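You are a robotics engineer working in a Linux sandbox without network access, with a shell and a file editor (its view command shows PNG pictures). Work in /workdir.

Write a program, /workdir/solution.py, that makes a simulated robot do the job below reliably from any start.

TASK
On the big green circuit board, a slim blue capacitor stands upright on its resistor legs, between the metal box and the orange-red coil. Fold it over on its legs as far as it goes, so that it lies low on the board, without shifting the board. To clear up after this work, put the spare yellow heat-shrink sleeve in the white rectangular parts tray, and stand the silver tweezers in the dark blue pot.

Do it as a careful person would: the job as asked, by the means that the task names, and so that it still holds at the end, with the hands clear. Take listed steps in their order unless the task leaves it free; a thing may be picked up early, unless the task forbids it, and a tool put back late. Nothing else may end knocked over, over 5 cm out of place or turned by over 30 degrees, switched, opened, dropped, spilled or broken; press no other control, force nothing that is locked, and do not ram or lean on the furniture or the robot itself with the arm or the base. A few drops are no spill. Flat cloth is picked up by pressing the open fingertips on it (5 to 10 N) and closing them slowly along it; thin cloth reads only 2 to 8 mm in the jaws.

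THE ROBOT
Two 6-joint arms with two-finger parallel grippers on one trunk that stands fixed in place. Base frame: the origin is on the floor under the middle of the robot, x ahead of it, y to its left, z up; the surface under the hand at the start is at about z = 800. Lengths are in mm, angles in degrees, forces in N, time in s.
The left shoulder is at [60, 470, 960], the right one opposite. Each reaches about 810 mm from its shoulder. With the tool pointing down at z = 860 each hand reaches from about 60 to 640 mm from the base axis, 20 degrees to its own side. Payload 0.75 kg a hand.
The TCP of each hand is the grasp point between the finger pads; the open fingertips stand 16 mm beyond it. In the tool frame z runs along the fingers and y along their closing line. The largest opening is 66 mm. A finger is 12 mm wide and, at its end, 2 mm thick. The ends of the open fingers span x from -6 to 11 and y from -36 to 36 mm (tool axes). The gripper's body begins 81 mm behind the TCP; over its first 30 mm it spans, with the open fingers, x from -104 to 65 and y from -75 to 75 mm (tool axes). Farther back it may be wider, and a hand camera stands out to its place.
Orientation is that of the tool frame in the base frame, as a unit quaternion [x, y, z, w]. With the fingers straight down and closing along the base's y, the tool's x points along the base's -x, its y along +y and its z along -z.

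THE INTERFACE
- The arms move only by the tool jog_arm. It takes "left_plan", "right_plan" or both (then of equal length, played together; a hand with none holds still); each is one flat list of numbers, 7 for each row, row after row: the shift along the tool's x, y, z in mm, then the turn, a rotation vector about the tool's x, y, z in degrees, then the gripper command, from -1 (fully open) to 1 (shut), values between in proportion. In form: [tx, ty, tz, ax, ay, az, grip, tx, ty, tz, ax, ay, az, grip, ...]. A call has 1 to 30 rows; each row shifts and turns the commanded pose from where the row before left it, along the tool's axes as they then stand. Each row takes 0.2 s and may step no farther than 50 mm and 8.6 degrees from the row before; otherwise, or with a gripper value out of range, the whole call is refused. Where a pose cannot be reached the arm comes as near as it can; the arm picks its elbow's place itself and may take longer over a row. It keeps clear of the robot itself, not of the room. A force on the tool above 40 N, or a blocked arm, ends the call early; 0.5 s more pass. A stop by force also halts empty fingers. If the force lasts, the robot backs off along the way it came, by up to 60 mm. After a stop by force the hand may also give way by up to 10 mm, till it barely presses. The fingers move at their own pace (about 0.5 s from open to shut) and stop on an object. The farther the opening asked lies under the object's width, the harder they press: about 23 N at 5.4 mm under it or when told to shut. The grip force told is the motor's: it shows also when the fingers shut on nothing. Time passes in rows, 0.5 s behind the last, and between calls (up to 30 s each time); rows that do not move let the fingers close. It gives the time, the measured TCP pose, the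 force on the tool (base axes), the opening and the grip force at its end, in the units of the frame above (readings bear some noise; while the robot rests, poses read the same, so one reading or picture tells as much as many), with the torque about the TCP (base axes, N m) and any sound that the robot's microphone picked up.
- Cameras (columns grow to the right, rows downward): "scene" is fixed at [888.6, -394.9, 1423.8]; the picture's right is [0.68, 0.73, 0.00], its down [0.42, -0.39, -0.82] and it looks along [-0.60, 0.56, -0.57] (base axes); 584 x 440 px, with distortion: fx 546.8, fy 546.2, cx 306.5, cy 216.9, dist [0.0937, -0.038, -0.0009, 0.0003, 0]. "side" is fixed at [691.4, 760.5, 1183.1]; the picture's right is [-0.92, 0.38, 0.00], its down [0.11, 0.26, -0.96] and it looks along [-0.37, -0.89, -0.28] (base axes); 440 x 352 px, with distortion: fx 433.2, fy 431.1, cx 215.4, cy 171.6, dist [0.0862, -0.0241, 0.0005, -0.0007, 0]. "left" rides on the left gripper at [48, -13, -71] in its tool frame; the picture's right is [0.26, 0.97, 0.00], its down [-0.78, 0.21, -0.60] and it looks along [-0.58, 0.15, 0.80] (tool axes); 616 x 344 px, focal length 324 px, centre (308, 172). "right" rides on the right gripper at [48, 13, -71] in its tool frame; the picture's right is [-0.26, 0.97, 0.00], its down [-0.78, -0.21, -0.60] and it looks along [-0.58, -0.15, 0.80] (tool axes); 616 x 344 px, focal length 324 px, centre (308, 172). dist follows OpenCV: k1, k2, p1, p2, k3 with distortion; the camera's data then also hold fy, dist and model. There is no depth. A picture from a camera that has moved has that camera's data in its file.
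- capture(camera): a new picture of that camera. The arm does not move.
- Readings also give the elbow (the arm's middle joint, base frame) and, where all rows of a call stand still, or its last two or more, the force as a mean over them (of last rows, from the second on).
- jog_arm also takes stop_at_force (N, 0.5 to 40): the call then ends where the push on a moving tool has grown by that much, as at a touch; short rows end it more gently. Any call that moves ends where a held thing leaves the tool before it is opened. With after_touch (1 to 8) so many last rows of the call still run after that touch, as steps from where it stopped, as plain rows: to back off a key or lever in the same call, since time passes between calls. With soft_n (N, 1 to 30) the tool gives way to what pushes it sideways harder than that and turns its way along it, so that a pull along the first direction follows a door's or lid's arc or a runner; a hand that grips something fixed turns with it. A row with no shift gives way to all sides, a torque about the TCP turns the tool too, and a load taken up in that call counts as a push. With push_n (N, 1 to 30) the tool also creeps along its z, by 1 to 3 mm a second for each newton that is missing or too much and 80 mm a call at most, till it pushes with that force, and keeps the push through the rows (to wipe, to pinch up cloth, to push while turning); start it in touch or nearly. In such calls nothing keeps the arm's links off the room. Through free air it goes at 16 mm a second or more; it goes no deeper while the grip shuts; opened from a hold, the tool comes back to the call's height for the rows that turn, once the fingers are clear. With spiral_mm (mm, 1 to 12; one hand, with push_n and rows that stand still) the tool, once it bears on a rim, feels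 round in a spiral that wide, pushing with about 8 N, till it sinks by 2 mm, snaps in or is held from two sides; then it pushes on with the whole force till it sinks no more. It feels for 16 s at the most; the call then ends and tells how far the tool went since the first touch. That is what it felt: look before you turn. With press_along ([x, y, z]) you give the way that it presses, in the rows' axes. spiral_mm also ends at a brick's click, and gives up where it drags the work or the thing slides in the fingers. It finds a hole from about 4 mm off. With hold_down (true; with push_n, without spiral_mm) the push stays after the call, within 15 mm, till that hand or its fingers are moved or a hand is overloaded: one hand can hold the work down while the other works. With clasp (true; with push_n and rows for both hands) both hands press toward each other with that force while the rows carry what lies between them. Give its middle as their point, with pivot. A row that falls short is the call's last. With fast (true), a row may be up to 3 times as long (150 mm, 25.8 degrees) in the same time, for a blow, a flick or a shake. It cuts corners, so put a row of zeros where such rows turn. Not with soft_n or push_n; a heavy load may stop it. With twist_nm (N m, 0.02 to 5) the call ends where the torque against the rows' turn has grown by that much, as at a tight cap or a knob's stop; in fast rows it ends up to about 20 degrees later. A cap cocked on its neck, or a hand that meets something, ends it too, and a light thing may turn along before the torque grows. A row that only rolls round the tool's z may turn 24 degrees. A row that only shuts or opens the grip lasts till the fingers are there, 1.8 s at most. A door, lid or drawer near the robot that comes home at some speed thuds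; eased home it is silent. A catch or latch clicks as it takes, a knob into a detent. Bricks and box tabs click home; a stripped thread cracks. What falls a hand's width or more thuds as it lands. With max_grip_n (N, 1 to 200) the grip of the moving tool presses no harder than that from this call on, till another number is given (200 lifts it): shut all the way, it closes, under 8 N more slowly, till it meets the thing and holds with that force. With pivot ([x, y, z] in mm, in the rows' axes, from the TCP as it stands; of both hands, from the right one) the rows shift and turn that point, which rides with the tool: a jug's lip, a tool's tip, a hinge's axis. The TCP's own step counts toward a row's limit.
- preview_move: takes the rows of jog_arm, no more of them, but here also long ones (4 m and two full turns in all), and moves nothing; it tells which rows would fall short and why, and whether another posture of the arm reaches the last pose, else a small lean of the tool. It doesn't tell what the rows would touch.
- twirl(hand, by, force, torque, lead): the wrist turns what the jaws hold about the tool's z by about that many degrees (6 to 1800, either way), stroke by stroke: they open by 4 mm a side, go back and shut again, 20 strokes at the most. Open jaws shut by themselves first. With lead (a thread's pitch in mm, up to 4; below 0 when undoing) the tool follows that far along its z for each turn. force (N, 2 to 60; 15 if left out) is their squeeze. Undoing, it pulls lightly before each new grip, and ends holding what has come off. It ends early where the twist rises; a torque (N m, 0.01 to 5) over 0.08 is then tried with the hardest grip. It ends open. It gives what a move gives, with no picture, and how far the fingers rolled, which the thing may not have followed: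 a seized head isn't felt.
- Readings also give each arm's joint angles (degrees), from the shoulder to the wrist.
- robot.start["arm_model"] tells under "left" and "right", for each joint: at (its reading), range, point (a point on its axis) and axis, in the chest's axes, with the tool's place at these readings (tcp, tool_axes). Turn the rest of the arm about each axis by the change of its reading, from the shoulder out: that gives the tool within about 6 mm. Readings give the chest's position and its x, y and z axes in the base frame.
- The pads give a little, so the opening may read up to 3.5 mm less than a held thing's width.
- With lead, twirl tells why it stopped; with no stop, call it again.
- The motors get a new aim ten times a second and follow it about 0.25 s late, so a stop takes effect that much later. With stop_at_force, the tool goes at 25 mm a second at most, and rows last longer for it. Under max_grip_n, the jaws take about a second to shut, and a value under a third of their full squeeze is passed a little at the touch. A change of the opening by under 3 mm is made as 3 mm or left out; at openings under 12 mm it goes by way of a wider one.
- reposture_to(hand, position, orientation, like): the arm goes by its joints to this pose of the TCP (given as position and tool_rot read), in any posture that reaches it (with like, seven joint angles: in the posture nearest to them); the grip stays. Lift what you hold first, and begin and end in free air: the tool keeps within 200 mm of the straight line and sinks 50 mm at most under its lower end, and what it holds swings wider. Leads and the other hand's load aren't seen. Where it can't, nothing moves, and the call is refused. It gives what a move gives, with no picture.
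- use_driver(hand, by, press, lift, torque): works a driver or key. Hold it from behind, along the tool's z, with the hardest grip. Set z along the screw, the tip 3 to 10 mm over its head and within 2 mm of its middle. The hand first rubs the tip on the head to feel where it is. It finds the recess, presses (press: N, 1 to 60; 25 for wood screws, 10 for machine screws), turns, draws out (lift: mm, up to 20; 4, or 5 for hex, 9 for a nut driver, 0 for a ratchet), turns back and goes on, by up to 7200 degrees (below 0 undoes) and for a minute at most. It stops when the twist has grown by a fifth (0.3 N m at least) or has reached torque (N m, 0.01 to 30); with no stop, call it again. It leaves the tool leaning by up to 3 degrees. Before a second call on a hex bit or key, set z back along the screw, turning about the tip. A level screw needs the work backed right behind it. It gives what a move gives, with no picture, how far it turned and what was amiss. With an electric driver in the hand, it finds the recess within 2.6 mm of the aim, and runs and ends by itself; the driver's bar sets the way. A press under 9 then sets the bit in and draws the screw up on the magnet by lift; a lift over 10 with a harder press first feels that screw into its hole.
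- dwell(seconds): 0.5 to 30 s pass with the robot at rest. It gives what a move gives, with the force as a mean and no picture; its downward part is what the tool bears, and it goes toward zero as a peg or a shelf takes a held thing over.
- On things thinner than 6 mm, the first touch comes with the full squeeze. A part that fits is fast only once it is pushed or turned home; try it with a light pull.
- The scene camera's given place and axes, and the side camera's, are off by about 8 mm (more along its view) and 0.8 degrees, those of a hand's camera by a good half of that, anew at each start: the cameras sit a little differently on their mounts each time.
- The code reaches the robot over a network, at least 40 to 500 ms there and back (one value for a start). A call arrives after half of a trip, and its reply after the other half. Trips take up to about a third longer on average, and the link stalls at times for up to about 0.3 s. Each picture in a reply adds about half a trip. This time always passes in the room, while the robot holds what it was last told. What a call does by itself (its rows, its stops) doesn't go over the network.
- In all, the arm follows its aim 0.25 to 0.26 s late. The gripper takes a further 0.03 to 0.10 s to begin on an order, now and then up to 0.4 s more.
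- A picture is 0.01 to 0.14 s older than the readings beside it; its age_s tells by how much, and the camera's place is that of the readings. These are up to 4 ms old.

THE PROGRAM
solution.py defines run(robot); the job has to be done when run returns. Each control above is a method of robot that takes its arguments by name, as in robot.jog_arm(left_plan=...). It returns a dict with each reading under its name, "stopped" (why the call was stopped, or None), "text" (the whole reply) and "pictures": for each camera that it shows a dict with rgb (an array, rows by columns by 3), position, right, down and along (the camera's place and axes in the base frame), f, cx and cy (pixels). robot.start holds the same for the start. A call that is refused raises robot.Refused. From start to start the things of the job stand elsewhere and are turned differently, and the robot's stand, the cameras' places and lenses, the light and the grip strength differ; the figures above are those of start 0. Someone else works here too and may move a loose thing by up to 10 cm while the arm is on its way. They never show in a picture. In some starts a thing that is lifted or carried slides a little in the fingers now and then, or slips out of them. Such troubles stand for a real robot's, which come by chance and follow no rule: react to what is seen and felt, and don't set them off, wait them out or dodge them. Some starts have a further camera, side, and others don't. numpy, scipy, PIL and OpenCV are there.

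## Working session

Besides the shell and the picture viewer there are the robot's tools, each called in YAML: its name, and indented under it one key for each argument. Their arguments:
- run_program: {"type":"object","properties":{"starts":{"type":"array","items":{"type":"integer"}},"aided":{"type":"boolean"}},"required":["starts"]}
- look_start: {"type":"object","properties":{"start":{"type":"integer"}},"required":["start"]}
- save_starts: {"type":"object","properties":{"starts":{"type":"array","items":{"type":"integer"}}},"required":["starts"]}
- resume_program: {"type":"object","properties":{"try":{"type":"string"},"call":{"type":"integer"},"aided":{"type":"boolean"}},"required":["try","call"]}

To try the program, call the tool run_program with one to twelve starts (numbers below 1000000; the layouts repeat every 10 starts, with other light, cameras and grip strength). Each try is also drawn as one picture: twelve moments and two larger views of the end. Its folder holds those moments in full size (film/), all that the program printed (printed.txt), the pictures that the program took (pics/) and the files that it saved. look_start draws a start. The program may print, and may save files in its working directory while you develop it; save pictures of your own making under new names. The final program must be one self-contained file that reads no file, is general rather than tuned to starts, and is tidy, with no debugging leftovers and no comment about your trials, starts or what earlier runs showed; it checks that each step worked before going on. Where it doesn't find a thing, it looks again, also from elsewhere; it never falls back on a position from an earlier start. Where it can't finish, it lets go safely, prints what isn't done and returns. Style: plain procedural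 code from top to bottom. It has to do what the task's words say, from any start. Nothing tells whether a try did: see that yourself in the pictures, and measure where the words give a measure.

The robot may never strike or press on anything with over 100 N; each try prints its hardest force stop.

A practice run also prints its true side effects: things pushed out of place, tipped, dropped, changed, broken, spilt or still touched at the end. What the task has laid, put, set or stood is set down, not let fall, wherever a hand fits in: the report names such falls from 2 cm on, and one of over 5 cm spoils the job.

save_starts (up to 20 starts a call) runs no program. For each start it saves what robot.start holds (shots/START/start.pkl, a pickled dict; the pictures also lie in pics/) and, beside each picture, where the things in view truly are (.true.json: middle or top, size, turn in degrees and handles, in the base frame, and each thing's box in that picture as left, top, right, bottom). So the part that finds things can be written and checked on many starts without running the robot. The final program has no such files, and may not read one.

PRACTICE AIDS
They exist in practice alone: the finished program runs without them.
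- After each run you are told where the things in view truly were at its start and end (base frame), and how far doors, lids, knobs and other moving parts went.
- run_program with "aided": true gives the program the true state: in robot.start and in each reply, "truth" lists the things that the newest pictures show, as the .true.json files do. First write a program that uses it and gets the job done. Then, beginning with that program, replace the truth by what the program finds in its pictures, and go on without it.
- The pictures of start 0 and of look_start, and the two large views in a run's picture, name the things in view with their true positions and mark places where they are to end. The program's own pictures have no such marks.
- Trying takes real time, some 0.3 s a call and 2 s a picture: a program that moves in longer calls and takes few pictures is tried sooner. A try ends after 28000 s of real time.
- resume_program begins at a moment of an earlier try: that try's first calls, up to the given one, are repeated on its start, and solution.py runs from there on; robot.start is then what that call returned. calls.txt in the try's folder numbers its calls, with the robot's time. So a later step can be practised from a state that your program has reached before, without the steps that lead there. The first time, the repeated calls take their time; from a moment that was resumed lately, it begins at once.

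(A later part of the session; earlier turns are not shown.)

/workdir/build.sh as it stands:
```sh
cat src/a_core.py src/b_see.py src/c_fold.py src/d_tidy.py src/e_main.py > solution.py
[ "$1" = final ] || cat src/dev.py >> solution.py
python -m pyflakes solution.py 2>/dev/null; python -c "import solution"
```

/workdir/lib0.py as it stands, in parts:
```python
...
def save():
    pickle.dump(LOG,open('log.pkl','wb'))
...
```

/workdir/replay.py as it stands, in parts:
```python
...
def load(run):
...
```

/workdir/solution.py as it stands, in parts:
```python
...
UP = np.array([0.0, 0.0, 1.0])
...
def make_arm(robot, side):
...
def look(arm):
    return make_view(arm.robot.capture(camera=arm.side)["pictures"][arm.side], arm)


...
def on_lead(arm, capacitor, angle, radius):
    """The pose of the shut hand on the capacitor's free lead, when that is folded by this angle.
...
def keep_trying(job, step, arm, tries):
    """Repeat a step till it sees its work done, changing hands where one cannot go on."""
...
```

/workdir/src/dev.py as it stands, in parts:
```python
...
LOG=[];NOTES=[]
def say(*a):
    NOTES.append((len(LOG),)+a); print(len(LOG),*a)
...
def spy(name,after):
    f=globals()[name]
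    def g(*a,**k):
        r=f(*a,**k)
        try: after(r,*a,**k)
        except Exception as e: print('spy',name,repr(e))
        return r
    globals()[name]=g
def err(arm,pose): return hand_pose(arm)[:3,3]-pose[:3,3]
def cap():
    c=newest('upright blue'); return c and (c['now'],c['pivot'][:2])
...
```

View /workdir/v/a.png

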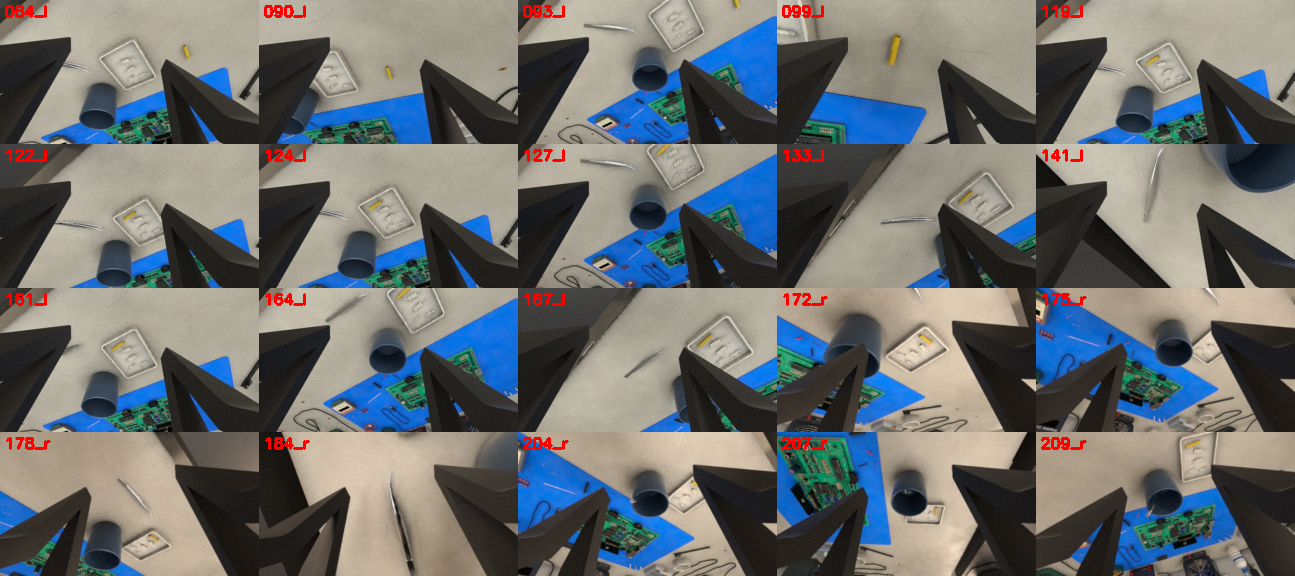

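run_program:
  starts: [1050,2051,3052,4053,5054,6055,7056,8057,9058,10059]

```text
start 1050: the program ran to its end; ended at 320 s after 138 calls; force stops 0; side effects: none; picture: runs/052_start1050/film.png
truly, at the start (base frame, mm): upright blue capacitor middle [663.0, 161.0, 824.0], turned to -0.0 degrees (shut 0.0, open 68.0); wide heat-shrink sleeve middle [410.0, 270.0, 803.0], turned -90.0 degrees; white parts tray top [380.0, 150.0, 803.0], turned -90.0 degrees; curved tweezers middle [357.0, 31.0, 801.0], turned 173.0 degrees; tool pot middle [443.0, -106.0, 840.0], turned 17.0 degrees; tweezers leaf middle [357.0, 31.0, 805.0], turned to 5.0 degrees (shut 5.0, open 0.0); cement resistor middle [362.0, 150.0, 806.0], turned -96.0 degrees; two-amp ceramic fuse middle [410.0, 136.0, 806.0], turned -70.0 degrees; cement resistor middle [386.0, 150.0, 806.0], turned -82.0 degrees; white parts tray middle [380.0, 150.0, 807.0], turned -90.0 degrees; fine heat-shrink sleeve middle [510.0, -2.0, 803.0], turned -15.0 degrees; wide heat-shrink sleeve middle [534.0, -72.0, 805.0], turned -80.0 degrees; one-amp ceramic fuse middle [416.0, 166.0, 806.0], turned -90.0 degrees; thin heat-shrink sleeve middle [538.0, -2.0, 803.0], turned -70.0 degrees; solid-core audio wire middle [581.0, -122.0, 803.0], turned -90.0 degrees; processor chip middle [600.0, 8.0, 811.0], turned -90.0 degrees
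truly, at the end (base frame, mm): upright blue capacitor middle [680.0, 161.0, 813.0], turned to 67.7 degrees (shut 0.0, open 68.0); wide heat-shrink sleeve middle [347.0, 166.0, 806.0], turned 162.0 degrees; white parts tray top [382.0, 149.0, 803.0], turned -90.0 degrees; curved tweezers middle [447.0, -110.0, 848.0], turned -50.0 degrees; tool pot middle [443.0, -106.0, 840.0], turned 17.0 degrees; flux brush middle [559.0, 395.0, 807.0], turned -28.0 degrees; iron cord middle [599.0, -400.0, 806.0]; block battery middle [593.0, -565.0, 808.0], turned 105.0 degrees; one-amp ceramic fuse middle [417.0, 165.0, 806.0], turned -90.0 degrees; cement resistor middle [363.0, 149.0, 806.0], turned -96.0 degrees; red test lead middle [547.0, -688.0, 806.0]; cement resistor middle [387.0, 149.0, 806.0], turned -82.0 degrees; white parts tray middle [382.0, 149.0, 807.0], turned -90.0 degrees; solvent dish middle [650.0, 435.0, 815.0], turned -90.0 degrees; test cartridge middle [546.0, -240.0, 809.0], turned -90.0 degrees; two-amp ceramic fuse middle [411.0, 135.0, 806.0], turned -70.0 degrees
truly, parts that move: upright blue capacitor turns from 0 (shut) to 68 (open) degrees: -0 at the start, -0 to 68 on the way, 67.7 at the end; tweezers leaf turns from 5 (shut) to 0 (open) degrees: 5 at the start, 4.7 to 5 on the way, 5 at the end; phase trimmer wheel turns from -130 (shut) to 130 (open) degrees: -0 at the start, -0 to -0 on the way, 0 at the end; hue trimmer wheel turns from -130 (shut) to 130 (open) degrees: -0 at the start, -0 to -0 on the way, 0 at the end; channel switch slides from 0 (shut) to 5 (open) mm: 0 at the start, 0 to 0 on the way, 0 at the end; board power switch slides from 0 (shut) to 6 (open) mm: 0 at the start, 0 to 0 on the way, 0 at the end; reset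 button slides from 0 (shut) to 2 (open) mm: -0 at the start, -0 to -0 on the way, -0 at the end
Done: fold the capacitor over
Done: put the sleeve in the tray
Done: stand the tweezers in the pot

start 2051: the program ran to its end; ended at 289 s after 140 calls; force stops 0; side effects: none; picture: runs/052_start2051/film.png
truly, at the start (base frame, mm): upright blue capacitor middle [663.0, 161.0, 824.0], turned to -0.0 degrees (shut 0.0, open 68.0); wide heat-shrink sleeve middle [410.0, 270.0, 803.0], turned -90.0 degrees; white parts tray top [380.0, 150.0, 803.0], turned -90.0 degrees; curved tweezers middle [336.0, 26.0, 801.0], turned -164.0 degrees; tool pot middle [374.0, -86.0, 840.0], turned -68.0 degrees; tweezers leaf middle [335.0, 26.0, 805.0], turned to 5.0 degrees (shut 5.0, open 0.0); cement resistor middle [362.0, 150.0, 806.0], turned -96.0 degrees; cement resistor middle [386.0, 150.0, 806.0], turned -82.0 degrees; white parts tray middle [380.0, 150.0, 807.0], turned -90.0 degrees; two-amp ceramic fuse middle [410.0, 136.0, 806.0], turned -70.0 degrees; fine heat-shrink sleeve middle [510.0, -2.0, 803.0], turned -15.0 degrees; one-amp ceramic fuse middle [416.0, 166.0, 806.0], turned -90.0 degrees; thin heat-shrink sleeve middle [516.0, -32.0, 803.0], turned -125.0 degrees; wide heat-shrink sleeve middle [534.0, -72.0, 805.0], turned -80.0 degrees; thin heat-shrink sleeve middle [538.0, -2.0, 803.0], turned -70.0 degrees; processor chip middle [600.0, 8.0, 811.0], turned -90.0 degrees
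truly, at the end (base frame, mm): upright blue capacitor middle [679.0, 160.0, 813.0], turned to 68.0 degrees (shut 0.0, open 68.0); wide heat-shrink sleeve middle [371.0, 125.0, 806.0], turned -86.0 degrees; white parts tray top [381.0, 150.0, 803.0], turned -90.0 degrees; curved tweezers middle [375.0, -93.0, 849.0], turned -63.0 degrees; tool pot middle [374.0, -86.0, 840.0], turned -68.0 degrees; flux brush middle [559.0, 395.0, 807.0], turned -28.0 degrees; iron cord middle [599.0, -400.0, 806.0]; block battery middle [593.0, -566.0, 808.0], turned 105.0 degrees; one-amp ceramic fuse middle [416.0, 167.0, 806.0], turned -90.0 degrees; cement resistor middle [363.0, 151.0, 806.0], turned -96.0 degrees; cement resistor middle [387.0, 150.0, 806.0], turned -82.0 degrees; white parts tray middle [381.0, 150.0, 807.0], turned -90.0 degrees; red test lead middle [546.0, -688.0, 806.0]; test cartridge middle [546.0, -240.0, 809.0], turned -90.0 degrees; solvent dish middle [650.0, 435.0, 815.0], turned -90.0 degrees; two-amp ceramic fuse middle [411.0, 137.0, 806.0], turned -70.0 degrees
truly, parts that move: upright blue capacitor turns from 0 (shut) to 68 (open) degrees: -0 at the start, -0 to 68 on the way, 68 at the end; tweezers leaf turns from 5 (shut) to 0 (open) degrees: 5 at the start, 4.6 to 5 on the way, 5 at the end; phase trimmer wheel turns from -130 (shut) to 130 (open) degrees: -0 at the start, -0 to -0 on the way, 0 at the end; hue trimmer wheel turns from -130 (shut) to 130 (open) degrees: -0 at the start, -0 to -0 on the way, 0 at the end; channel switch slides from 0 (shut) to 5 (open) mm: 0 at the start, 0 to 0 on the way, 0 at the end; board power switch slides from 0 (shut) to 6 (open) mm: 0 at the start, 0 to 0 on the way, 0 at the end; reset button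 slides from 0 (shut) to 2 (open) mm: -0 at the start, -0 to -0 on the way, -0 at the end
Done: fold the capacitor over
Done: put the sleeve in the tray
Done: stand the tweezers in the pot

start 3052: the program ran to its end; ended at 627 s after 247 calls; force stops 0; side effects: none; picture: runs/052_start3052/film.png
truly, at the start (base frame, mm): wide heat-shrink sleeve middle [410.0, 220.0, 803.0], turned -90.0 degrees; white parts tray top [380.0, 100.0, 803.0], turned -90.0 degrees; curved tweezers middle [403.0, -45.0, 801.0], turned 18.0 degrees; tool pot middle [406.0, -245.0, 840.0], turned -177.0 degrees; tweezers leaf middle [404.0, -45.0, 805.0], turned to 5.0 degrees (shut 5.0, open 0.0); cement resistor middle [362.0, 100.0, 806.0], turned -96.0 degrees; cement resistor middle [386.0, 100.0, 806.0], turned -82.0 degrees; white parts tray middle [380.0, 100.0, 807.0], turned -90.0 degrees; two-amp ceramic fuse middle [410.0, 86.0, 806.0], turned -70.0 degrees; one-amp ceramic fuse middle [416.0, 116.0, 806.0], turned -90.0 degrees; wide heat-shrink sleeve middle [534.0, -122.0, 805.0], turned -80.0 degrees; thin heat-shrink sleeve middle [538.0, -52.0, 803.0], turned -70.0 degrees; solid-core audio wire middle [580.0, -172.0, 803.0], turned -90.0 degrees; processor chip middle [599.0, -42.0, 811.0], turned -90.0 degrees; board power switch middle [612.0, -94.0, 816.0], slid to 0.0 (shut 0.0, open 6.0); test cartridge middle [546.0, -290.0, 809.0], turned -90.0 degrees
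truly, at the end (base frame, mm): wide heat-shrink sleeve middle [344.0, 118.0, 806.0], turned 164.0 degrees; white parts tray top [381.0, 100.0, 803.0], turned -90.0 degrees; curved tweezers middle [410.0, -240.0, 848.0], turned 21.0 degrees; tool pot middle [406.0, -245.0, 840.0], turned -177.0 degrees; tweezers leaf middle [412.0, -244.0, 848.0], turned to 5.0 degrees (shut 5.0, open 0.0); iron cord middle [599.0, -450.0, 806.0]; test cartridge middle [545.0, -291.0, 809.0], turned -90.0 degrees; block battery middle [593.0, -616.0, 808.0], turned 105.0 degrees; flux brush middle [559.0, 345.0, 807.0], turned -28.0 degrees; red test lead middle [546.0, -738.0, 806.0]; wand cable middle [648.0, 539.0, 807.0]; solvent dish middle [650.0, 385.0, 815.0], turned -90.0 degrees; block battery middle [668.0, -585.0, 808.0], turned 80.0 degrees; soldering iron middle [722.0, -470.0, 840.0], turned -90.0 degrees; video upgrade board middle [617.0, -251.0, 804.0], turned -90.0 degrees; black test lead middle [579.0, -750.0, 809.0]
truly, parts that move: tweezers leaf turns from 5 (shut) to 0 (open) degrees: 5 at the start, 4 to 5 on the way, 5 at the end; board power switch slides from 0 (shut) to 6 (open) mm: 0 at the start, 0 to 0.1 on the way, 0.1 at the end; vice screw knob turns from 0 (shut) to 2340 (open) degrees: 0 at the start, 0 to 0 on the way, 0 at the end; upright blue capacitor turns from 0 (shut) to 68 (open) degrees: -0 at the start, -0 to 68 on the way, 68 at the end; phase trimmer wheel turns from -130 (shut) to 130 (open) degrees: -0 at the start, -0 to -0 on the way, -0 at the end; hue trimmer wheel turns from -130 (shut) to 130 (open) degrees: -0 at the start, -0 to -0 on the way, -0 at the end; channel switch slides from 0 (shut) to 5 (open) mm: 0 at the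 start, 0 to 0.1 on the way, 0.1 at the end; reset button slides from 0 (shut) to 2 (open) mm: -0 at the start, -0 to -0 on the way, -0 at the end
Done: fold the capacitor over
Done: put the sleeve in the tray
Done: stand the tweezers in the pot

start 4053: the program ran to its end; ended at 335 s after 135 calls; force stops 0; side effects: none; picture: runs/052_start4053/film.png
truly, at the start (base frame, mm): upright blue capacitor middle [663.0, 161.0, 824.0], turned to -0.0 degrees (shut 0.0, open 68.0); wide heat-shrink sleeve middle [410.0, 270.0, 803.0], turned -90.0 degrees; white parts tray top [380.0, 150.0, 803.0], turned -90.0 degrees; curved tweezers middle [302.0, 24.0, 801.0], turned -131.0 degrees; tool pot middle [424.0, 44.0, 840.0], turned 168.0 degrees; tweezers leaf middle [302.0, 24.0, 805.0], turned to 5.0 degrees (shut 5.0, open 0.0); cement resistor middle [362.0, 150.0, 806.0], turned -96.0 degrees; cement resistor middle [386.0, 150.0, 806.0], turned -82.0 degrees; white parts tray middle [380.0, 150.0, 807.0], turned -90.0 degrees; one-amp ceramic fuse middle [416.0, 166.0, 806.0], turned -90.0 degrees; two-amp ceramic fuse middle [410.0, 136.0, 806.0], turned -70.0 degrees; wide heat-shrink sleeve middle [534.0, -72.0, 805.0], turned -80.0 degrees; thin heat-shrink sleeve middle [538.0, -2.0, 803.0], turned -70.0 degrees; solid-core audio wire middle [581.0, -122.0, 803.0], turned -90.0 degrees; flux brush middle [559.0, 395.0, 807.0], turned -28.0 degrees; processor chip middle [600.0, 8.0, 811.0], turned -90.0 degrees
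truly, at the end (base frame, mm): upright blue capacitor middle [680.0, 160.0, 813.0], turned to 68.0 degrees (shut 0.0, open 68.0); wide heat-shrink sleeve middle [346.0, 161.0, 806.0], turned 167.0 degrees; white parts tray top [379.0, 150.0, 803.0], turned -90.0 degrees; curved tweezers middle [445.0, 22.0, 864.0], turned -22.0 degrees; tool pot middle [424.0, 44.0, 840.0], turned 168.0 degrees; flux brush middle [559.0, 395.0, 807.0], turned -28.0 degrees; block battery middle [593.0, -565.0, 808.0], turned 105.0 degrees; iron cord middle [599.0, -400.0, 806.0]; red test lead middle [547.0, -688.0, 806.0]; one-amp ceramic fuse middle [416.0, 166.0, 806.0], turned -90.0 degrees; cement resistor middle [362.0, 150.0, 806.0], turned -96.0 degrees; test cartridge middle [546.0, -240.0, 809.0], turned -90.0 degrees; cement resistor middle [386.0, 150.0, 806.0], turned -82.0 degrees; white parts tray middle [379.0, 150.0, 807.0], turned -90.0 degrees; black test lead middle [579.0, -700.0, 809.0]; block battery middle [668.0, -535.0, 808.0], turned 80.0 degrees
truly, parts that move: upright blue capacitor turns from 0 (shut) to 68 (open) degrees: -0 at the start, -0 to 68 on the way, 68 at the end; tweezers leaf turns from 5 (shut) to 0 (open) degrees: 5 at the start, 4.6 to 5 on the way, 5 at the end; phase trimmer wheel turns from -130 (shut) to 130 (open) degrees: -0 at the start, -0 to -0 on the way, -0 at the end; hue trimmer wheel turns from -130 (shut) to 130 (open) degrees: -0 at the start, -0 to -0 on the way, -0 at the end; channel switch slides from 0 (shut) to 5 (open) mm: 0 at the start, 0 to 0 on the way, 0 at the end; board power switch slides from 0 (shut) to 6 (open) mm: 0 at the start, 0 to 0.1 on the way, 0.1 at the end; reset button slides from 0 (shut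) to 2 (open) mm: -0 at the start, -0 to -0 on the way, -0 at the end
Done: fold the capacitor over
Done: put the sleeve in the tray
Done: stand the tweezers in the pot

start 5054: the program ran to its end; ended at 319 s after 147 calls; force stops 0; side effects: none; picture: runs/052_start5054/film.png
truly, at the start (base frame, mm): upright blue capacitor middle [663.0, 211.0, 824.0], turned to -0.0 degrees (shut 0.0, open 68.0); wide heat-shrink sleeve middle [410.0, 320.0, 803.0], turned -90.0 degrees; white parts tray top [380.0, 200.0, 803.0], turned -90.0 degrees; curved tweezers middle [363.0, 93.0, 801.0], turned 153.0 degrees; tool pot middle [357.0, -18.0, 840.0], turned 47.0 degrees; tweezers leaf middle [363.0, 93.0, 805.0], turned to 5.0 degrees (shut 5.0, open 0.0); cement resistor middle [362.0, 200.0, 806.0], turned -96.0 degrees; cement resistor middle [386.0, 200.0, 806.0], turned -82.0 degrees; white parts tray middle [380.0, 200.0, 807.0], turned -90.0 degrees; one-amp ceramic fuse middle [416.0, 216.0, 806.0], turned -90.0 degrees; two-amp ceramic fuse middle [410.0, 186.0, 806.0], turned -70.0 degrees; wide heat-shrink sleeve middle [534.0, -22.0, 805.0], turned -80.0 degrees; thin heat-shrink sleeve middle [538.0, 48.0, 803.0], turned -70.0 degrees; solid-core audio wire middle [581.0, -72.0, 803.0], turned -90.0 degrees; test cartridge middle [546.0, -190.0, 809.0], turned -90.0 degrees; board power switch middle [612.0, 6.0, 816.0], slid to 0.0 (shut 0.0, open 6.0)
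truly, at the end (base frame, mm): upright blue capacitor middle [680.0, 211.0, 813.0], turned to 68.0 degrees (shut 0.0, open 68.0); wide heat-shrink sleeve middle [344.0, 215.0, 806.0], turned 166.0 degrees; white parts tray top [377.0, 200.0, 803.0], turned -90.0 degrees; curved tweezers middle [361.0, -22.0, 849.0], turned -55.0 degrees; tool pot middle [357.0, -18.0, 840.0], turned 47.0 degrees; flux brush middle [559.0, 445.0, 807.0], turned -28.0 degrees; one-amp ceramic fuse middle [414.0, 216.0, 806.0], turned -90.0 degrees; cement resistor middle [360.0, 200.0, 806.0], turned -96.0 degrees; cement resistor middle [384.0, 200.0, 806.0], turned -82.0 degrees; white parts tray middle [377.0, 200.0, 807.0], turned -90.0 degrees; block battery middle [593.0, -515.0, 808.0], turned 105.0 degrees; red test lead middle [547.0, -638.0, 806.0]; two-amp ceramic fuse middle [408.0, 186.0, 806.0], turned -71.0 degrees; solvent dish middle [650.0, 485.0, 815.0], turned -90.0 degrees; iron cord middle [599.0, -350.0, 806.0]; black test lead middle [579.0, -650.0, 809.0]
truly, parts that move: upright blue capacitor turns from 0 (shut) to 68 (open) degrees: -0 at the start, -0 to 68 on the way, 68 at the end; tweezers leaf turns from 5 (shut) to 0 (open) degrees: 5 at the start, 3.7 to 5 on the way, 5 at the end; board power switch slides from 0 (shut) to 6 (open) mm: 0 at the start, 0 to 0 on the way, 0 at the end; phase trimmer wheel turns from -130 (shut) to 130 (open) degrees: -0 at the start, -0 to -0 on the way, 0 at the end; hue trimmer wheel turns from -130 (shut) to 130 (open) degrees: -0 at the start, -0 to -0 on the way, 0 at the end; channel switch slides from 0 (shut) to 5 (open) mm: 0 at the start, 0 to 0 on the way, 0 at the end; reset button slides from 0 (shut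) to 2 (open) mm: -0 at the start, -0 to -0 on the way, -0 at the end; tubing box lid turns from 0 (shut) to 110 (open) degrees: -0 at the start, -0 to -0 on the way, -0 at the end
Done: fold the capacitor over
Done: put the sleeve in the tray
Done: stand the tweezers in the pot

start 6055: the program ran to its end; ended at 309 s after 138 calls; force stops 0; side effects: none; picture: runs/052_start6055/film.png
truly, at the start (base frame, mm): upright blue capacitor middle [663.0, 161.0, 824.0], turned to -0.0 degrees (shut 0.0, open 68.0); wide heat-shrink sleeve middle [410.0, 270.0, 803.0], turned -90.0 degrees; white parts tray top [380.0, 150.0, 803.0], turned -90.0 degrees; curved tweezers middle [361.0, -8.0, 801.0], turned 170.0 degrees; tool pot middle [328.0, -119.0, 840.0], turned -137.0 degrees; tweezers leaf middle [362.0, -8.0, 805.0], turned to 5.0 degrees (shut 5.0, open 0.0); one-amp ceramic fuse middle [416.0, 166.0, 806.0], turned -90.0 degrees; cement resistor middle [362.0, 150.0, 806.0], turned -96.0 degrees; cement resistor middle [386.0, 150.0, 806.0], turned -82.0 degrees; white parts tray middle [380.0, 150.0, 807.0], turned -90.0 degrees; two-amp ceramic fuse middle [410.0, 136.0, 806.0], turned -70.0 degrees; thin heat-shrink sleeve middle [516.0, -32.0, 803.0], turned -125.0 degrees; fine heat-shrink sleeve middle [510.0, -2.0, 803.0], turned -15.0 degrees; flux brush middle [559.0, 395.0, 807.0], turned -28.0 degrees; wide heat-shrink sleeve middle [534.0, -72.0, 805.0], turned -80.0 degrees; thin heat-shrink sleeve middle [538.0, -2.0, 803.0], turned -70.0 degrees
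truly, at the end (base frame, mm): upright blue capacitor middle [680.0, 161.0, 813.0], turned to 68.0 degrees (shut 0.0, open 68.0); wide heat-shrink sleeve middle [348.0, 167.0, 806.0], turned 164.0 degrees; white parts tray top [380.0, 150.0, 803.0], turned -90.0 degrees; curved tweezers middle [330.0, -125.0, 849.0], turned -53.0 degrees; tool pot middle [328.0, -119.0, 840.0], turned -137.0 degrees; flux brush middle [559.0, 395.0, 807.0], turned -28.0 degrees; block battery middle [593.0, -566.0, 808.0], turned 105.0 degrees; iron cord middle [599.0, -400.0, 806.0]; red test lead middle [546.0, -688.0, 806.0]; one-amp ceramic fuse middle [416.0, 166.0, 806.0], turned -90.0 degrees; tweezers leaf middle [327.0, -128.0, 848.0], turned to 5.0 degrees (shut 5.0, open 0.0); cement resistor middle [362.0, 150.0, 806.0], turned -96.0 degrees; cement resistor middle [386.0, 150.0, 806.0], turned -82.0 degrees; test cartridge middle [546.0, -240.0, 809.0], turned -90.0 degrees; white parts tray middle [380.0, 150.0, 807.0], turned -90.0 degrees; solvent dish middle [650.0, 435.0, 815.0], turned -90.0 degrees
truly, parts that move: upright blue capacitor turns from 0 (shut) to 68 (open) degrees: -0 at the start, -0 to 68 on the way, 68 at the end; tweezers leaf turns from 5 (shut) to 0 (open) degrees: 5 at the start, 5 to 5 on the way, 5 at the end; phase trimmer wheel turns from -130 (shut) to 130 (open) degrees: -0 at the start, -0 to -0 on the way, 0 at the end; hue trimmer wheel turns from -130 (shut) to 130 (open) degrees: -0 at the start, -0 to -0 on the way, 0 at the end; channel switch slides from 0 (shut) to 5 (open) mm: 0 at the start, 0 to 0 on the way, 0 at the end; board power switch slides from 0 (shut) to 6 (open) mm: 0 at the start, 0 to 0 on the way, 0 at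 the end; reset button slides from 0 (shut) to 2 (open) mm: -0 at the start, -0 to -0 on the way, -0 at the end
Done: fold the capacitor over
Done: put the sleeve in the tray
Done: stand the tweezers in the pot

start 7056: the program ran to its end; ended at 354 s after 151 calls; force stops 0; side effects: none; picture: runs/052_start7056/film.png
truly, at the start (base frame, mm): upright blue capacitor middle [663.0, 161.0, 824.0], turned to -0.0 degrees (shut 0.0, open 68.0); wide heat-shrink sleeve middle [410.0, 270.0, 803.0], turned -90.0 degrees; white parts tray top [380.0, 150.0, 803.0], turned -90.0 degrees; curved tweezers middle [347.0, -11.0, 801.0], turned -104.0 degrees; tool pot middle [388.0, -204.0, 840.0], turned 53.0 degrees; tweezers leaf middle [347.0, -11.0, 805.0], turned to 5.0 degrees (shut 5.0, open 0.0); cement resistor middle [362.0, 150.0, 806.0], turned -96.0 degrees; cement resistor middle [386.0, 150.0, 806.0], turned -82.0 degrees; white parts tray middle [380.0, 150.0, 807.0], turned -90.0 degrees; one-amp ceramic fuse middle [416.0, 166.0, 806.0], turned -90.0 degrees; two-amp ceramic fuse middle [410.0, 136.0, 806.0], turned -70.0 degrees; wide heat-shrink sleeve middle [534.0, -72.0, 805.0], turned -80.0 degrees; thin heat-shrink sleeve middle [538.0, -2.0, 803.0], turned -70.0 degrees; flux brush middle [559.0, 395.0, 807.0], turned -28.0 degrees; video chip middle [609.0, 172.0, 811.0], turned -90.0 degrees; solid-core audio wire middle [580.0, -122.0, 803.0], turned -90.0 degrees
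truly, at the end (base frame, mm): upright blue capacitor middle [679.0, 160.0, 813.0], turned to 68.0 degrees (shut 0.0, open 68.0); wide heat-shrink sleeve middle [353.0, 129.0, 809.0], turned -96.0 degrees; white parts tray top [382.0, 149.0, 803.0], turned -90.0 degrees; curved tweezers middle [391.0, -196.0, 849.0], turned 24.0 degrees; tool pot middle [388.0, -204.0, 840.0], turned 54.0 degrees; tweezers leaf middle [393.0, -200.0, 849.0], turned to 5.0 degrees (shut 5.0, open 0.0); flux brush middle [559.0, 395.0, 807.0], turned -28.0 degrees; iron cord middle [599.0, -400.0, 806.0]; block battery middle [593.0, -566.0, 808.0], turned 105.0 degrees; test cartridge middle [545.0, -241.0, 809.0], turned -90.0 degrees; red test lead middle [546.0, -688.0, 806.0]; one-amp ceramic fuse middle [417.0, 165.0, 806.0], turned -90.0 degrees; cement resistor middle [364.0, 149.0, 806.0], turned -96.0 degrees; cement resistor middle [388.0, 149.0, 806.0], turned -82.0 degrees; white parts tray middle [382.0, 149.0, 807.0], turned -90.0 degrees; solvent dish middle [650.0, 435.0, 815.0], turned -90.0 degrees
truly, parts that move: upright blue capacitor turns from 0 (shut) to 68 (open) degrees: -0 at the start, -0 to 68 on the way, 68 at the end; tweezers leaf turns from 5 (shut) to 0 (open) degrees: 5 at the start, 4.8 to 5 on the way, 5 at the end; phase trimmer wheel turns from -130 (shut) to 130 (open) degrees: -0 at the start, -0 to -0 on the way, 0 at the end; hue trimmer wheel turns from -130 (shut) to 130 (open) degrees: -0 at the start, -0 to -0 on the way, 0 at the end; channel switch slides from 0 (shut) to 5 (open) mm: 0 at the start, 0 to 0 on the way, 0 at the end; board power switch slides from 0 (shut) to 6 (open) mm: 0 at the start, 0 to 0 on the way, 0 at the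 end; reset button slides from 0 (shut) to 2 (open) mm: -0 at the start, -0 to -0 on the way, -0 at the end
Done: fold the capacitor over
Done: put the sleeve in the tray
Done: stand the tweezers in the pot

start 8057: the program ran to its end; ended at 404 s after 180 calls; force stops 0; side effects: none; picture: runs/052_start8057/film.png
truly, at the start (base frame, mm): upright blue capacitor middle [663.0, 111.0, 824.0], turned to -0.0 degrees (shut 0.0, open 68.0); wide heat-shrink sleeve middle [410.0, 220.0, 803.0], turned -90.0 degrees; white parts tray top [380.0, 100.0, 803.0], turned -90.0 degrees; curved tweezers middle [299.0, 35.0, 801.0], turned 91.0 degrees; tool pot middle [348.0, -247.0, 840.0], turned 53.0 degrees; cement resistor middle [362.0, 100.0, 806.0], turned -96.0 degrees; tweezers leaf middle [299.0, 35.0, 805.0], turned to 5.0 degrees (shut 5.0, open 0.0); cement resistor middle [386.0, 100.0, 806.0], turned -82.0 degrees; white parts tray middle [380.0, 100.0, 807.0], turned -90.0 degrees; one-amp ceramic fuse middle [416.0, 116.0, 806.0], turned -90.0 degrees; two-amp ceramic fuse middle [410.0, 86.0, 806.0], turned -70.0 degrees; thin heat-shrink sleeve middle [538.0, -52.0, 803.0], turned -70.0 degrees; wide heat-shrink sleeve middle [534.0, -122.0, 805.0], turned -80.0 degrees; video chip middle [609.0, 122.0, 811.0], turned -90.0 degrees; processor chip middle [599.0, -42.0, 811.0], turned -90.0 degrees; flux brush middle [559.0, 345.0, 807.0], turned -28.0 degrees
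truly, at the end (base frame, mm): upright blue capacitor middle [680.0, 110.0, 813.0], turned to 68.0 degrees (shut 0.0, open 68.0); wide heat-shrink sleeve middle [345.0, 83.0, 806.0], turned -171.0 degrees; white parts tray top [377.0, 99.0, 803.0], turned -90.0 degrees; curved tweezers middle [363.0, -251.0, 853.0], turned 52.0 degrees; tool pot middle [348.0, -244.0, 840.0], turned 52.0 degrees; tweezers leaf middle [360.0, -249.0, 853.0], turned to 5.0 degrees (shut 5.0, open 0.0); iron cord middle [599.0, -450.0, 806.0]; flux brush middle [559.0, 345.0, 807.0], turned -28.0 degrees; test cartridge middle [546.0, -290.0, 809.0], turned -90.0 degrees; block battery middle [593.0, -616.0, 808.0], turned 105.0 degrees; wand cable middle [648.0, 539.0, 807.0]; solvent dish middle [650.0, 385.0, 815.0], turned -90.0 degrees; red test lead middle [546.0, -738.0, 806.0]; block battery middle [668.0, -585.0, 808.0], turned 80.0 degrees; soldering iron middle [722.0, -470.0, 840.0], turned -90.0 degrees; video upgrade board middle [618.0, -250.0, 804.0], turned -90.0 degrees
truly, parts that move: upright blue capacitor turns from 0 (shut) to 68 (open) degrees: -0 at the start, -0 to 68 on the way, 68 at the end; tweezers leaf turns from 5 (shut) to 0 (open) degrees: 5 at the start, 4.7 to 5 on the way, 5 at the end; phase trimmer wheel turns from -130 (shut) to 130 (open) degrees: -0 at the start, -0 to -0 on the way, -0 at the end; hue trimmer wheel turns from -130 (shut) to 130 (open) degrees: -0 at the start, -0 to -0 on the way, -0 at the end; channel switch slides from 0 (shut) to 5 (open) mm: 0 at the start, 0 to 0 on the way, 0 at the end; board power switch slides from 0 (shut) to 6 (open) mm: 0 at the start, 0 to 0.1 on the way, 0.1 at the end; reset button slides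 from 0 (shut) to 2 (open) mm: -0 at the start, -0 to -0 on the way, -0 at the end
Done: fold the capacitor over
Done: put the sleeve in the tray
Done: stand the tweezers in the pot

start 9058: the program ran to its end; ended at 315 s after 147 calls; force stops 0; side effects: none; picture: runs/052_start9058/film.png
truly, at the start (base frame, mm): upright blue capacitor middle [663.0, 161.0, 824.0], turned to -0.0 degrees (shut 0.0, open 68.0); wide heat-shrink sleeve middle [410.0, 270.0, 803.0], turned -90.0 degrees; white parts tray top [380.0, 150.0, 803.0], turned -90.0 degrees; curved tweezers middle [316.0, 3.0, 801.0], turned -100.0 degrees; tool pot middle [438.0, -191.0, 840.0], turned -26.0 degrees; tweezers leaf middle [316.0, 4.0, 805.0], turned to 5.0 degrees (shut 5.0, open 0.0); cement resistor middle [362.0, 150.0, 806.0], turned -96.0 degrees; cement resistor middle [386.0, 150.0, 806.0], turned -82.0 degrees; white parts tray middle [380.0, 150.0, 807.0], turned -90.0 degrees; one-amp ceramic fuse middle [416.0, 166.0, 806.0], turned -90.0 degrees; two-amp ceramic fuse middle [410.0, 136.0, 806.0], turned -70.0 degrees; wide heat-shrink sleeve middle [534.0, -72.0, 805.0], turned -80.0 degrees; thin heat-shrink sleeve middle [538.0, -2.0, 803.0], turned -70.0 degrees; solid-core audio wire middle [581.0, -122.0, 803.0], turned -90.0 degrees; processor chip middle [600.0, 8.0, 811.0], turned -90.0 degrees; board power switch middle [612.0, -44.0, 816.0], slid to 0.0 (shut 0.0, open 6.0)
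truly, at the end (base frame, mm): upright blue capacitor middle [680.0, 161.0, 813.0], turned to 68.0 degrees (shut 0.0, open 68.0); wide heat-shrink sleeve middle [344.0, 165.0, 807.0], turned 167.0 degrees; white parts tray top [377.0, 151.0, 803.0], turned -90.0 degrees; curved tweezers middle [443.0, -187.0, 848.0], turned 21.0 degrees; tool pot middle [438.0, -191.0, 840.0], turned -26.0 degrees; flux brush middle [559.0, 395.0, 807.0], turned -28.0 degrees; tweezers leaf middle [444.0, -191.0, 848.0], turned to 5.0 degrees (shut 5.0, open 0.0); iron cord middle [599.0, -400.0, 806.0]; block battery middle [593.0, -565.0, 808.0], turned 105.0 degrees; red test lead middle [547.0, -688.0, 806.0]; one-amp ceramic fuse middle [414.0, 167.0, 806.0], turned -90.0 degrees; cement resistor middle [359.0, 151.0, 806.0], turned -96.0 degrees; test cartridge middle [546.0, -240.0, 809.0], turned -90.0 degrees; cement resistor middle [384.0, 151.0, 806.0], turned -82.0 degrees; white parts tray middle [377.0, 151.0, 807.0], turned -90.0 degrees; solvent dish middle [650.0, 435.0, 815.0], turned -90.0 degrees
truly, parts that move: upright blue capacitor turns from 0 (shut) to 68 (open) degrees: -0 at the start, -0 to 68 on the way, 68 at the end; tweezers leaf turns from 5 (shut) to 0 (open) degrees: 5 at the start, 4.6 to 5 on the way, 5 at the end; board power switch slides from 0 (shut) to 6 (open) mm: 0 at the start, 0 to 0.1 on the way, 0.1 at the end; phase trimmer wheel turns from -130 (shut) to 130 (open) degrees: -0 at the start, -0 to -0 on the way, -0 at the end; hue trimmer wheel turns from -130 (shut) to 130 (open) degrees: -0 at the start, -0 to -0 on the way, -0 at the end; channel switch slides from 0 (shut) to 5 (open) mm: 0 at the start, 0 to 0 on the way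, 0 at the end; reset button slides from 0 (shut) to 2 (open) mm: -0 at the start, -0 to -0 on the way, -0 at the end
Done: fold the capacitor over
Done: put the sleeve in the tray
Done: stand the tweezers in the pot

start 10059: the program ran to its end; ended at 375 s after 168 calls; force stops 0; side effects: none; picture: runs/052_start10059/film.png
truly, at the start (base frame, mm): upright blue capacitor middle [663.0, 161.0, 824.0], turned to -0.0 degrees (shut 0.0, open 68.0); wide heat-shrink sleeve middle [410.0, 270.0, 803.0], turned -90.0 degrees; white parts tray top [380.0, 150.0, 803.0], turned -90.0 degrees; curved tweezers middle [471.0, 101.0, 801.0], turned -95.0 degrees; tool pot middle [434.0, -123.0, 840.0], turned 92.0 degrees; cement resistor middle [362.0, 150.0, 806.0], turned -96.0 degrees; cement resistor middle [386.0, 150.0, 806.0], turned -82.0 degrees; white parts tray middle [380.0, 150.0, 807.0], turned -90.0 degrees; two-amp ceramic fuse middle [410.0, 136.0, 806.0], turned -70.0 degrees; tweezers leaf middle [471.0, 101.0, 805.0], turned to 5.0 degrees (shut 5.0, open 0.0); one-amp ceramic fuse middle [416.0, 166.0, 806.0], turned -90.0 degrees; wide heat-shrink sleeve middle [534.0, -72.0, 805.0], turned -80.0 degrees; thin heat-shrink sleeve middle [538.0, -2.0, 803.0], turned -70.0 degrees; processor chip middle [600.0, 8.0, 811.0], turned -90.0 degrees; solid-core audio wire middle [580.0, -122.0, 803.0], turned -90.0 degrees; board power switch middle [612.0, -44.0, 816.0], slid to 0.0 (shut 0.0, open 6.0)
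truly, at the end (base frame, mm): upright blue capacitor middle [680.0, 160.0, 813.0], turned to 68.0 degrees (shut 0.0, open 68.0); wide heat-shrink sleeve middle [342.0, 164.0, 806.0], turned 167.0 degrees; white parts tray top [377.0, 150.0, 803.0], turned -90.0 degrees; curved tweezers middle [449.0, -150.0, 864.0], turned -37.0 degrees; tool pot middle [434.0, -123.0, 840.0], turned 92.0 degrees; flux brush middle [559.0, 395.0, 807.0], turned -28.0 degrees; iron cord middle [599.0, -400.0, 806.0]; block battery middle [593.0, -566.0, 808.0], turned 105.0 degrees; tweezers leaf middle [446.0, -147.0, 864.0], turned to 5.0 degrees (shut 5.0, open 0.0); one-amp ceramic fuse middle [414.0, 166.0, 806.0], turned -90.0 degrees; red test lead middle [546.0, -688.0, 806.0]; cement resistor middle [361.0, 150.0, 806.0], turned -96.0 degrees; cement resistor middle [383.0, 150.0, 806.0], turned -81.0 degrees; white parts tray middle [377.0, 150.0, 807.0], turned -90.0 degrees; test cartridge middle [546.0, -241.0, 809.0], turned -90.0 degrees; solvent dish middle [650.0, 435.0, 815.0], turned -90.0 degrees
truly, parts that move: upright blue capacitor turns from 0 (shut) to 68 (open) degrees: -0 at the start, -0 to 68 on the way, 68 at the end; tweezers leaf turns from 5 (shut) to 0 (open) degrees: 5 at the start, 4.4 to 5 on the way, 5 at the end; board power switch slides from 0 (shut) to 6 (open) mm: 0 at the start, 0 to 0 on the way, 0 at the end; phase trimmer wheel turns from -130 (shut) to 130 (open) degrees: -0 at the start, -0 to -0 on the way, 0 at the end; hue trimmer wheel turns from -130 (shut) to 130 (open) degrees: -0 at the start, -0 to -0 on the way, 0 at the end; channel switch slides from 0 (shut) to 5 (open) mm: 0 at the start, 0 to 0 on the way, 0 at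 the end; reset button slides from 0 (shut) to 2 (open) mm: -0 at the start, -0 to -0 on the way, -0 at the end
Done: fold the capacitor over
Done: put the sleeve in the tray
Done: stand the tweezers in the pot
```

```bash
cd /workdir && ls runs/052_start3052/pics | grep png | sed 's/.png//;s/_left/L/;s/_right/R/;s/_scene/s/;s/_side/d/' | tr '\n' ' '; python - <<'EOF'
import numpy as np,glob,cv2
from PIL import Image
fs=sorted(glob.glob('runs/052_start3052/pics/*left.png')+glob.glob('runs/052_start3052/pics/*right.png'))
print(len(fs)); fs=fs[-35:]
ims=[]
for f in fs:
    im=cv2.resize(np.array(Image.open(f).convert('RGB')),None,fx=0.42,fy=0.42,interpolation=cv2.INTER_AREA);cv2.putText(im,f.split('/')[-1][:5],(4,16),0,0.5,(255,0,0),2);ims.append(im)
Image.fromarray(np.vstack([np.hstack(ims[k:k+5]) for k in range(0,35,5)])).save('v/a.png')
EOF
```

```text
000L 000R 000s 000d 001s 002d 008L 011L 013L 016L 019L 021L 024L 027s 028d 031R 033R 036R 038R 041s 042d 044R 049R 055L 076L 079L 081L 088R 093L 112L 115L 117L 123R 128L 145L 148L 150L 152s 153d 155L 156s 158s 159d 161L 163L 164s 166s 168s 169L 182s 195L 196s 198L 200L 201s 203L 204s 207s 208d 210L 214R 215s 217R 218s 220R 222s 224s 226s 227R 241s 251R 252s 254R 255s 257R 259s 261s 262R 274s 282R 47
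```

View /workdir/v/a.png

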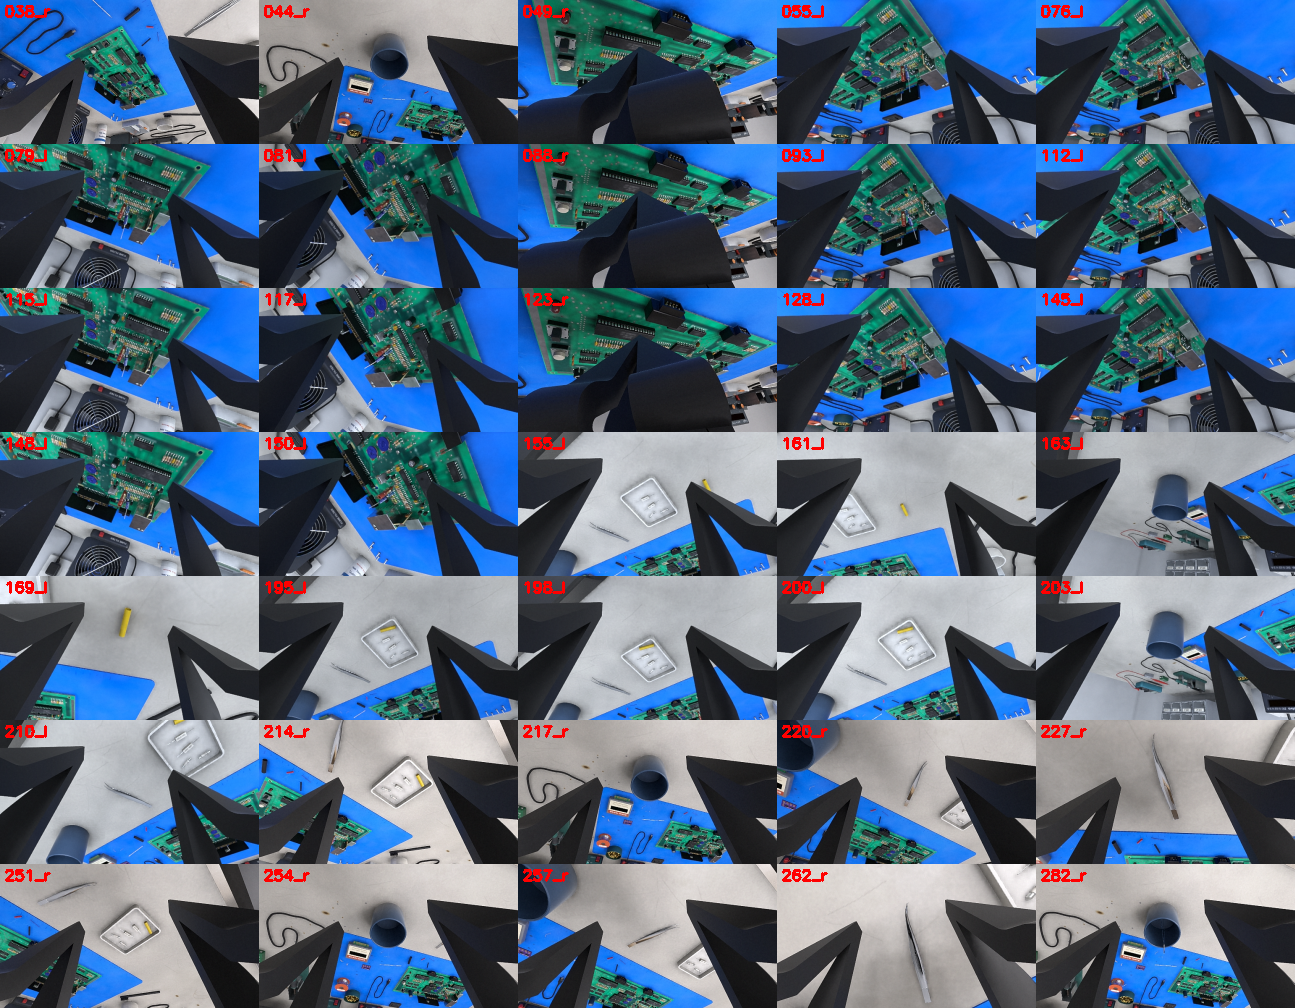

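```bash
cd /workdir && cp solution.py final_20of20.py && cat > src/exp3.py <<'EOF'
def local(c,v): return np.array([v@c.ahead,v@np.cross(UP,c.ahead),v[2]])
spy('reach_behind',lambda r,a,c:say('behind',r,local(c,err(a,on_lead(a,c,c.angle-10,45))),'foot',c.foot,c.ahead.round(2).tolist(),'off',a.offsets,cap()))
spy('fold_over',lambda r,a,c:say('end',local(c,err(a,on_lead(a,c,68,42))),LOG[-1][2][a.side+'_contact_force']))
spy('look_at_capacitor',lambda r,*a:say('shift',r[1]))
spy('reach_behind',lambda r,a,c:look(a))
spy('fold_over',lambda r,a,c:look(a))
def job(robot):
    left, right = make_arm(robot, "left"), make_arm(robot, "right")
    left.other, right.other = right, left
    left.seen = right.seen = {}
    keep_trying("fold the capacitor over", fold_capacitor, left, 5)
    say([(t['centre'],t['yaw']) for k in (0,len(LOG)-1) for t in LOG[k][2]['truth'] if 'console circuit' in t['name']])
EOF
sh build.sh && cat src/exp3.py >> solution.py
```

```text
(no output)
```

run_program:
  starts: [3052]
  aided: true

```text
start 3052: the program ran to its end; ended at 168 s after 64 calls; force stops 0; side effects: none; picture: runs/053_start3052/film.png
truly, at the start (base frame, mm): wide heat-shrink sleeve middle [410.0, 220.0, 803.0], turned -90.0 degrees; white parts tray top [380.0, 100.0, 803.0], turned -90.0 degrees; curved tweezers middle [403.0, -45.0, 801.0], turned 18.0 degrees; tool pot middle [406.0, -245.0, 840.0], turned -177.0 degrees; tweezers leaf middle [404.0, -45.0, 805.0], turned to 5.0 degrees (shut 5.0, open 0.0); cement resistor middle [362.0, 100.0, 806.0], turned -96.0 degrees; cement resistor middle [386.0, 100.0, 806.0], turned -82.0 degrees; white parts tray middle [380.0, 100.0, 807.0], turned -90.0 degrees; two-amp ceramic fuse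 middle [410.0, 86.0, 806.0], turned -70.0 degrees; one-amp ceramic fuse middle [416.0, 116.0, 806.0], turned -90.0 degrees; wide heat-shrink sleeve middle [534.0, -122.0, 805.0], turned -80.0 degrees; thin heat-shrink sleeve middle [538.0, -52.0, 803.0], turned -70.0 degrees; solid-core audio wire middle [580.0, -172.0, 803.0], turned -90.0 degrees; processor chip middle [599.0, -42.0, 811.0], turned -90.0 degrees; board power switch middle [612.0, -94.0, 816.0], slid to 0.0 (shut 0.0, open 6.0); test cartridge middle [546.0, -290.0, 809.0], turned -90.0 degrees
truly, at the end (base frame, mm): upright blue capacitor middle [679.0, 110.0, 814.0], turned to 65.5 degrees (shut 0.0, open 68.0); wide heat-shrink sleeve middle [410.0, 220.0, 803.0], turned -90.0 degrees; white parts tray top [380.0, 100.0, 803.0], turned -90.0 degrees; curved tweezers middle [403.0, -45.0, 801.0], turned 18.0 degrees; tool pot middle [406.0, -245.0, 840.0], turned -177.0 degrees; video chip middle [608.0, 122.0, 811.0], turned -90.0 degrees; phase trimmer wheel middle [635.0, 49.0, 810.0], turned to 0.0 degrees (shut -130.0, open 130.0); console circuit board middle [642.0, 28.0, 819.0], turned -90.0 degrees; hue trimmer wheel middle [657.0, 49.0, 810.0], turned to 0.0 degrees (shut -130.0, open 130.0); ram two memory chip middle [648.0, 15.0, 811.0], turned -90.0 degrees; ram one memory chip middle [668.0, 14.0, 811.0], turned -90.0 degrees; processor chip middle [598.0, -42.0, 811.0], turned -90.0 degrees; channel switch middle [725.0, 109.0, 810.0], slid to 0.0 (shut 0.0, open 5.0); blue bench mat middle [674.0, -30.0, 801.0], turned -90.0 degrees; white parts tray middle [380.0, 100.0, 807.0], turned -90.0 degrees; wide heat-shrink sleeve middle [534.0, -122.0, 805.0], turned -80.0 degrees
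truly, parts that move: tweezers leaf turns from 5 (shut) to 0 (open) degrees: 5 at the start, 5 to 5 on the way, 5 at the end; board power switch slides from 0 (shut) to 6 (open) mm: 0 at the start, 0 to 0 on the way, 0 at the end; vice screw knob turns from 0 (shut) to 2340 (open) degrees: 0 at the start, 0 to 0 on the way, 0 at the end; upright blue capacitor turns from 0 (shut) to 68 (open) degrees: -0 at the start, -0 to 65.5 on the way, 65.5 at the end; phase trimmer wheel turns from -130 (shut) to 130 (open) degrees: -0 at the start, -0 to -0 on the way, 0 at the end; hue trimmer wheel turns from -130 (shut) to 130 (open) degrees: -0 at the start, -0 to -0 on the way, 0 at the end; channel switch slides from 0 (shut) to 5 (open) mm: 0 at the start, 0 to 0 on the way, 0 at the end; reset button slides from 0 (shut) to 2 (open) mm: -0 at the start, -0 to -0 on the way, -0 at the end
43 shift [0.2 0.  0. ]
49 behind True [-0.   0.1 -0.2] foot [661.7 107.  807. ] [1.0, -0.0, 0.0] off [ 0.   0.1 -0.1  1.2 -1.   0.3] (0.0, [663.0, 107.0])
52 end [-8.1 -3.8 -6.4] [14.8, -10.5, 14.7]
65 shift [-1.1 -0.7  0. ]
65 angle 66.5 (65.5, [662.0, 107.0])
Done: fold the capacitor over
65 [([642.0, 28.0, 819.0], -90.0)]
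```

```bash
cd /workdir && sed -n 41,58p runs/052_start3052/calls.txt | tr '\n' ';'; echo; python - <<'EOF'
import pickle,numpy as np
from PIL import Image
L,N=pickle.load(open('/workdir/runs/053_start3052/log.pkl','rb'))
for i in range(44,53):
    r=L[i][2]
    if L[i][0]=='jog_arm': print(i,list(L[i][1])[:1],r['time'],r['left_position'],r['left_contact_force'],r['left_joint angles'])
ims=[np.array(r['pictures']['left']['rgb']) for n,kw,r in L[46:56] if n=='capture']
Image.fromarray(np.hstack(ims)).save('v/a.png')
EOF
cat > solution.py <<'EOF'
def run(robot):
    r=robot.start
    print({k:r[k] for k in r if k in('left_position','left_contact_force','left_joint angles')}, r['stopped'])
    p=robot.capture(camera='left')
EOF
```

```text
41 105.4 s jog_arm;42 105.6 s capture;43 109.5 s jog_arm;44 111.3 s jog_arm;45 118.0 s jog_arm;46 119.0 s jog_arm;47 123.0 s jog_arm;48 124.7 s jog_arm;49 126.9 s jog_arm;50 131.3 s jog_arm;51 137.9 s jog_arm;52 140.1 s jog_arm;53 143.1 s jog_arm;54 144.8 s jog_arm;55 150.8 s jog_arm;56 154.8 s jog_arm;57 155.0 s capture;58 159.2 s jog_arm;
44 ['left_plan'] 112.4 [595.2, 130.6, 906.5] [-7.4, 5.4, -0.9] [33.4, 46.7, 0.0, 49.3, -3.9, 61.7, -76.7]
45 ['left_plan'] 119.2 [632.8, 118.2, 880.4] [4.9, -3.8, 5.9] [32.8, 57.7, 0.0, 34.3, -4.6, 62.3, -77.5]
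46 ['left_plan'] 120.2 [632.7, 118.4, 879.9] [2.9, -2.9, 4.6] [32.8, 57.7, 0.0, 34.4, -4.6, 62.3, -77.5]
47 ['left_plan'] 124.3 [637.4, 117.1, 866.3] [-12.0, 9.0, 0.5] [32.9, 60.1, 0.0, 32.2, -5.7, 61.9, -77.3]
48 ['left_plan'] 126.3 [642.9, 115.4, 864.3] [24.0, -14.2, -0.9] [32.9, 60.2, 0.0, 33.0, -6.3, 59.2, -76.9]
50 ['right_plan'] 129.1 [642.7, 115.2, 864.5] [16.9, -11.0, -0.7] [32.9, 60.2, 0.0, 33.1, -6.3, 59.2, -76.9]
51 ['left_plan'] 133.7 [680.6, 110.9, 829.9] [14.8, -10.5, 14.7] [33.1, 64.0, 0.0, 37.1, -17.0, 40.1, -51.5]
```

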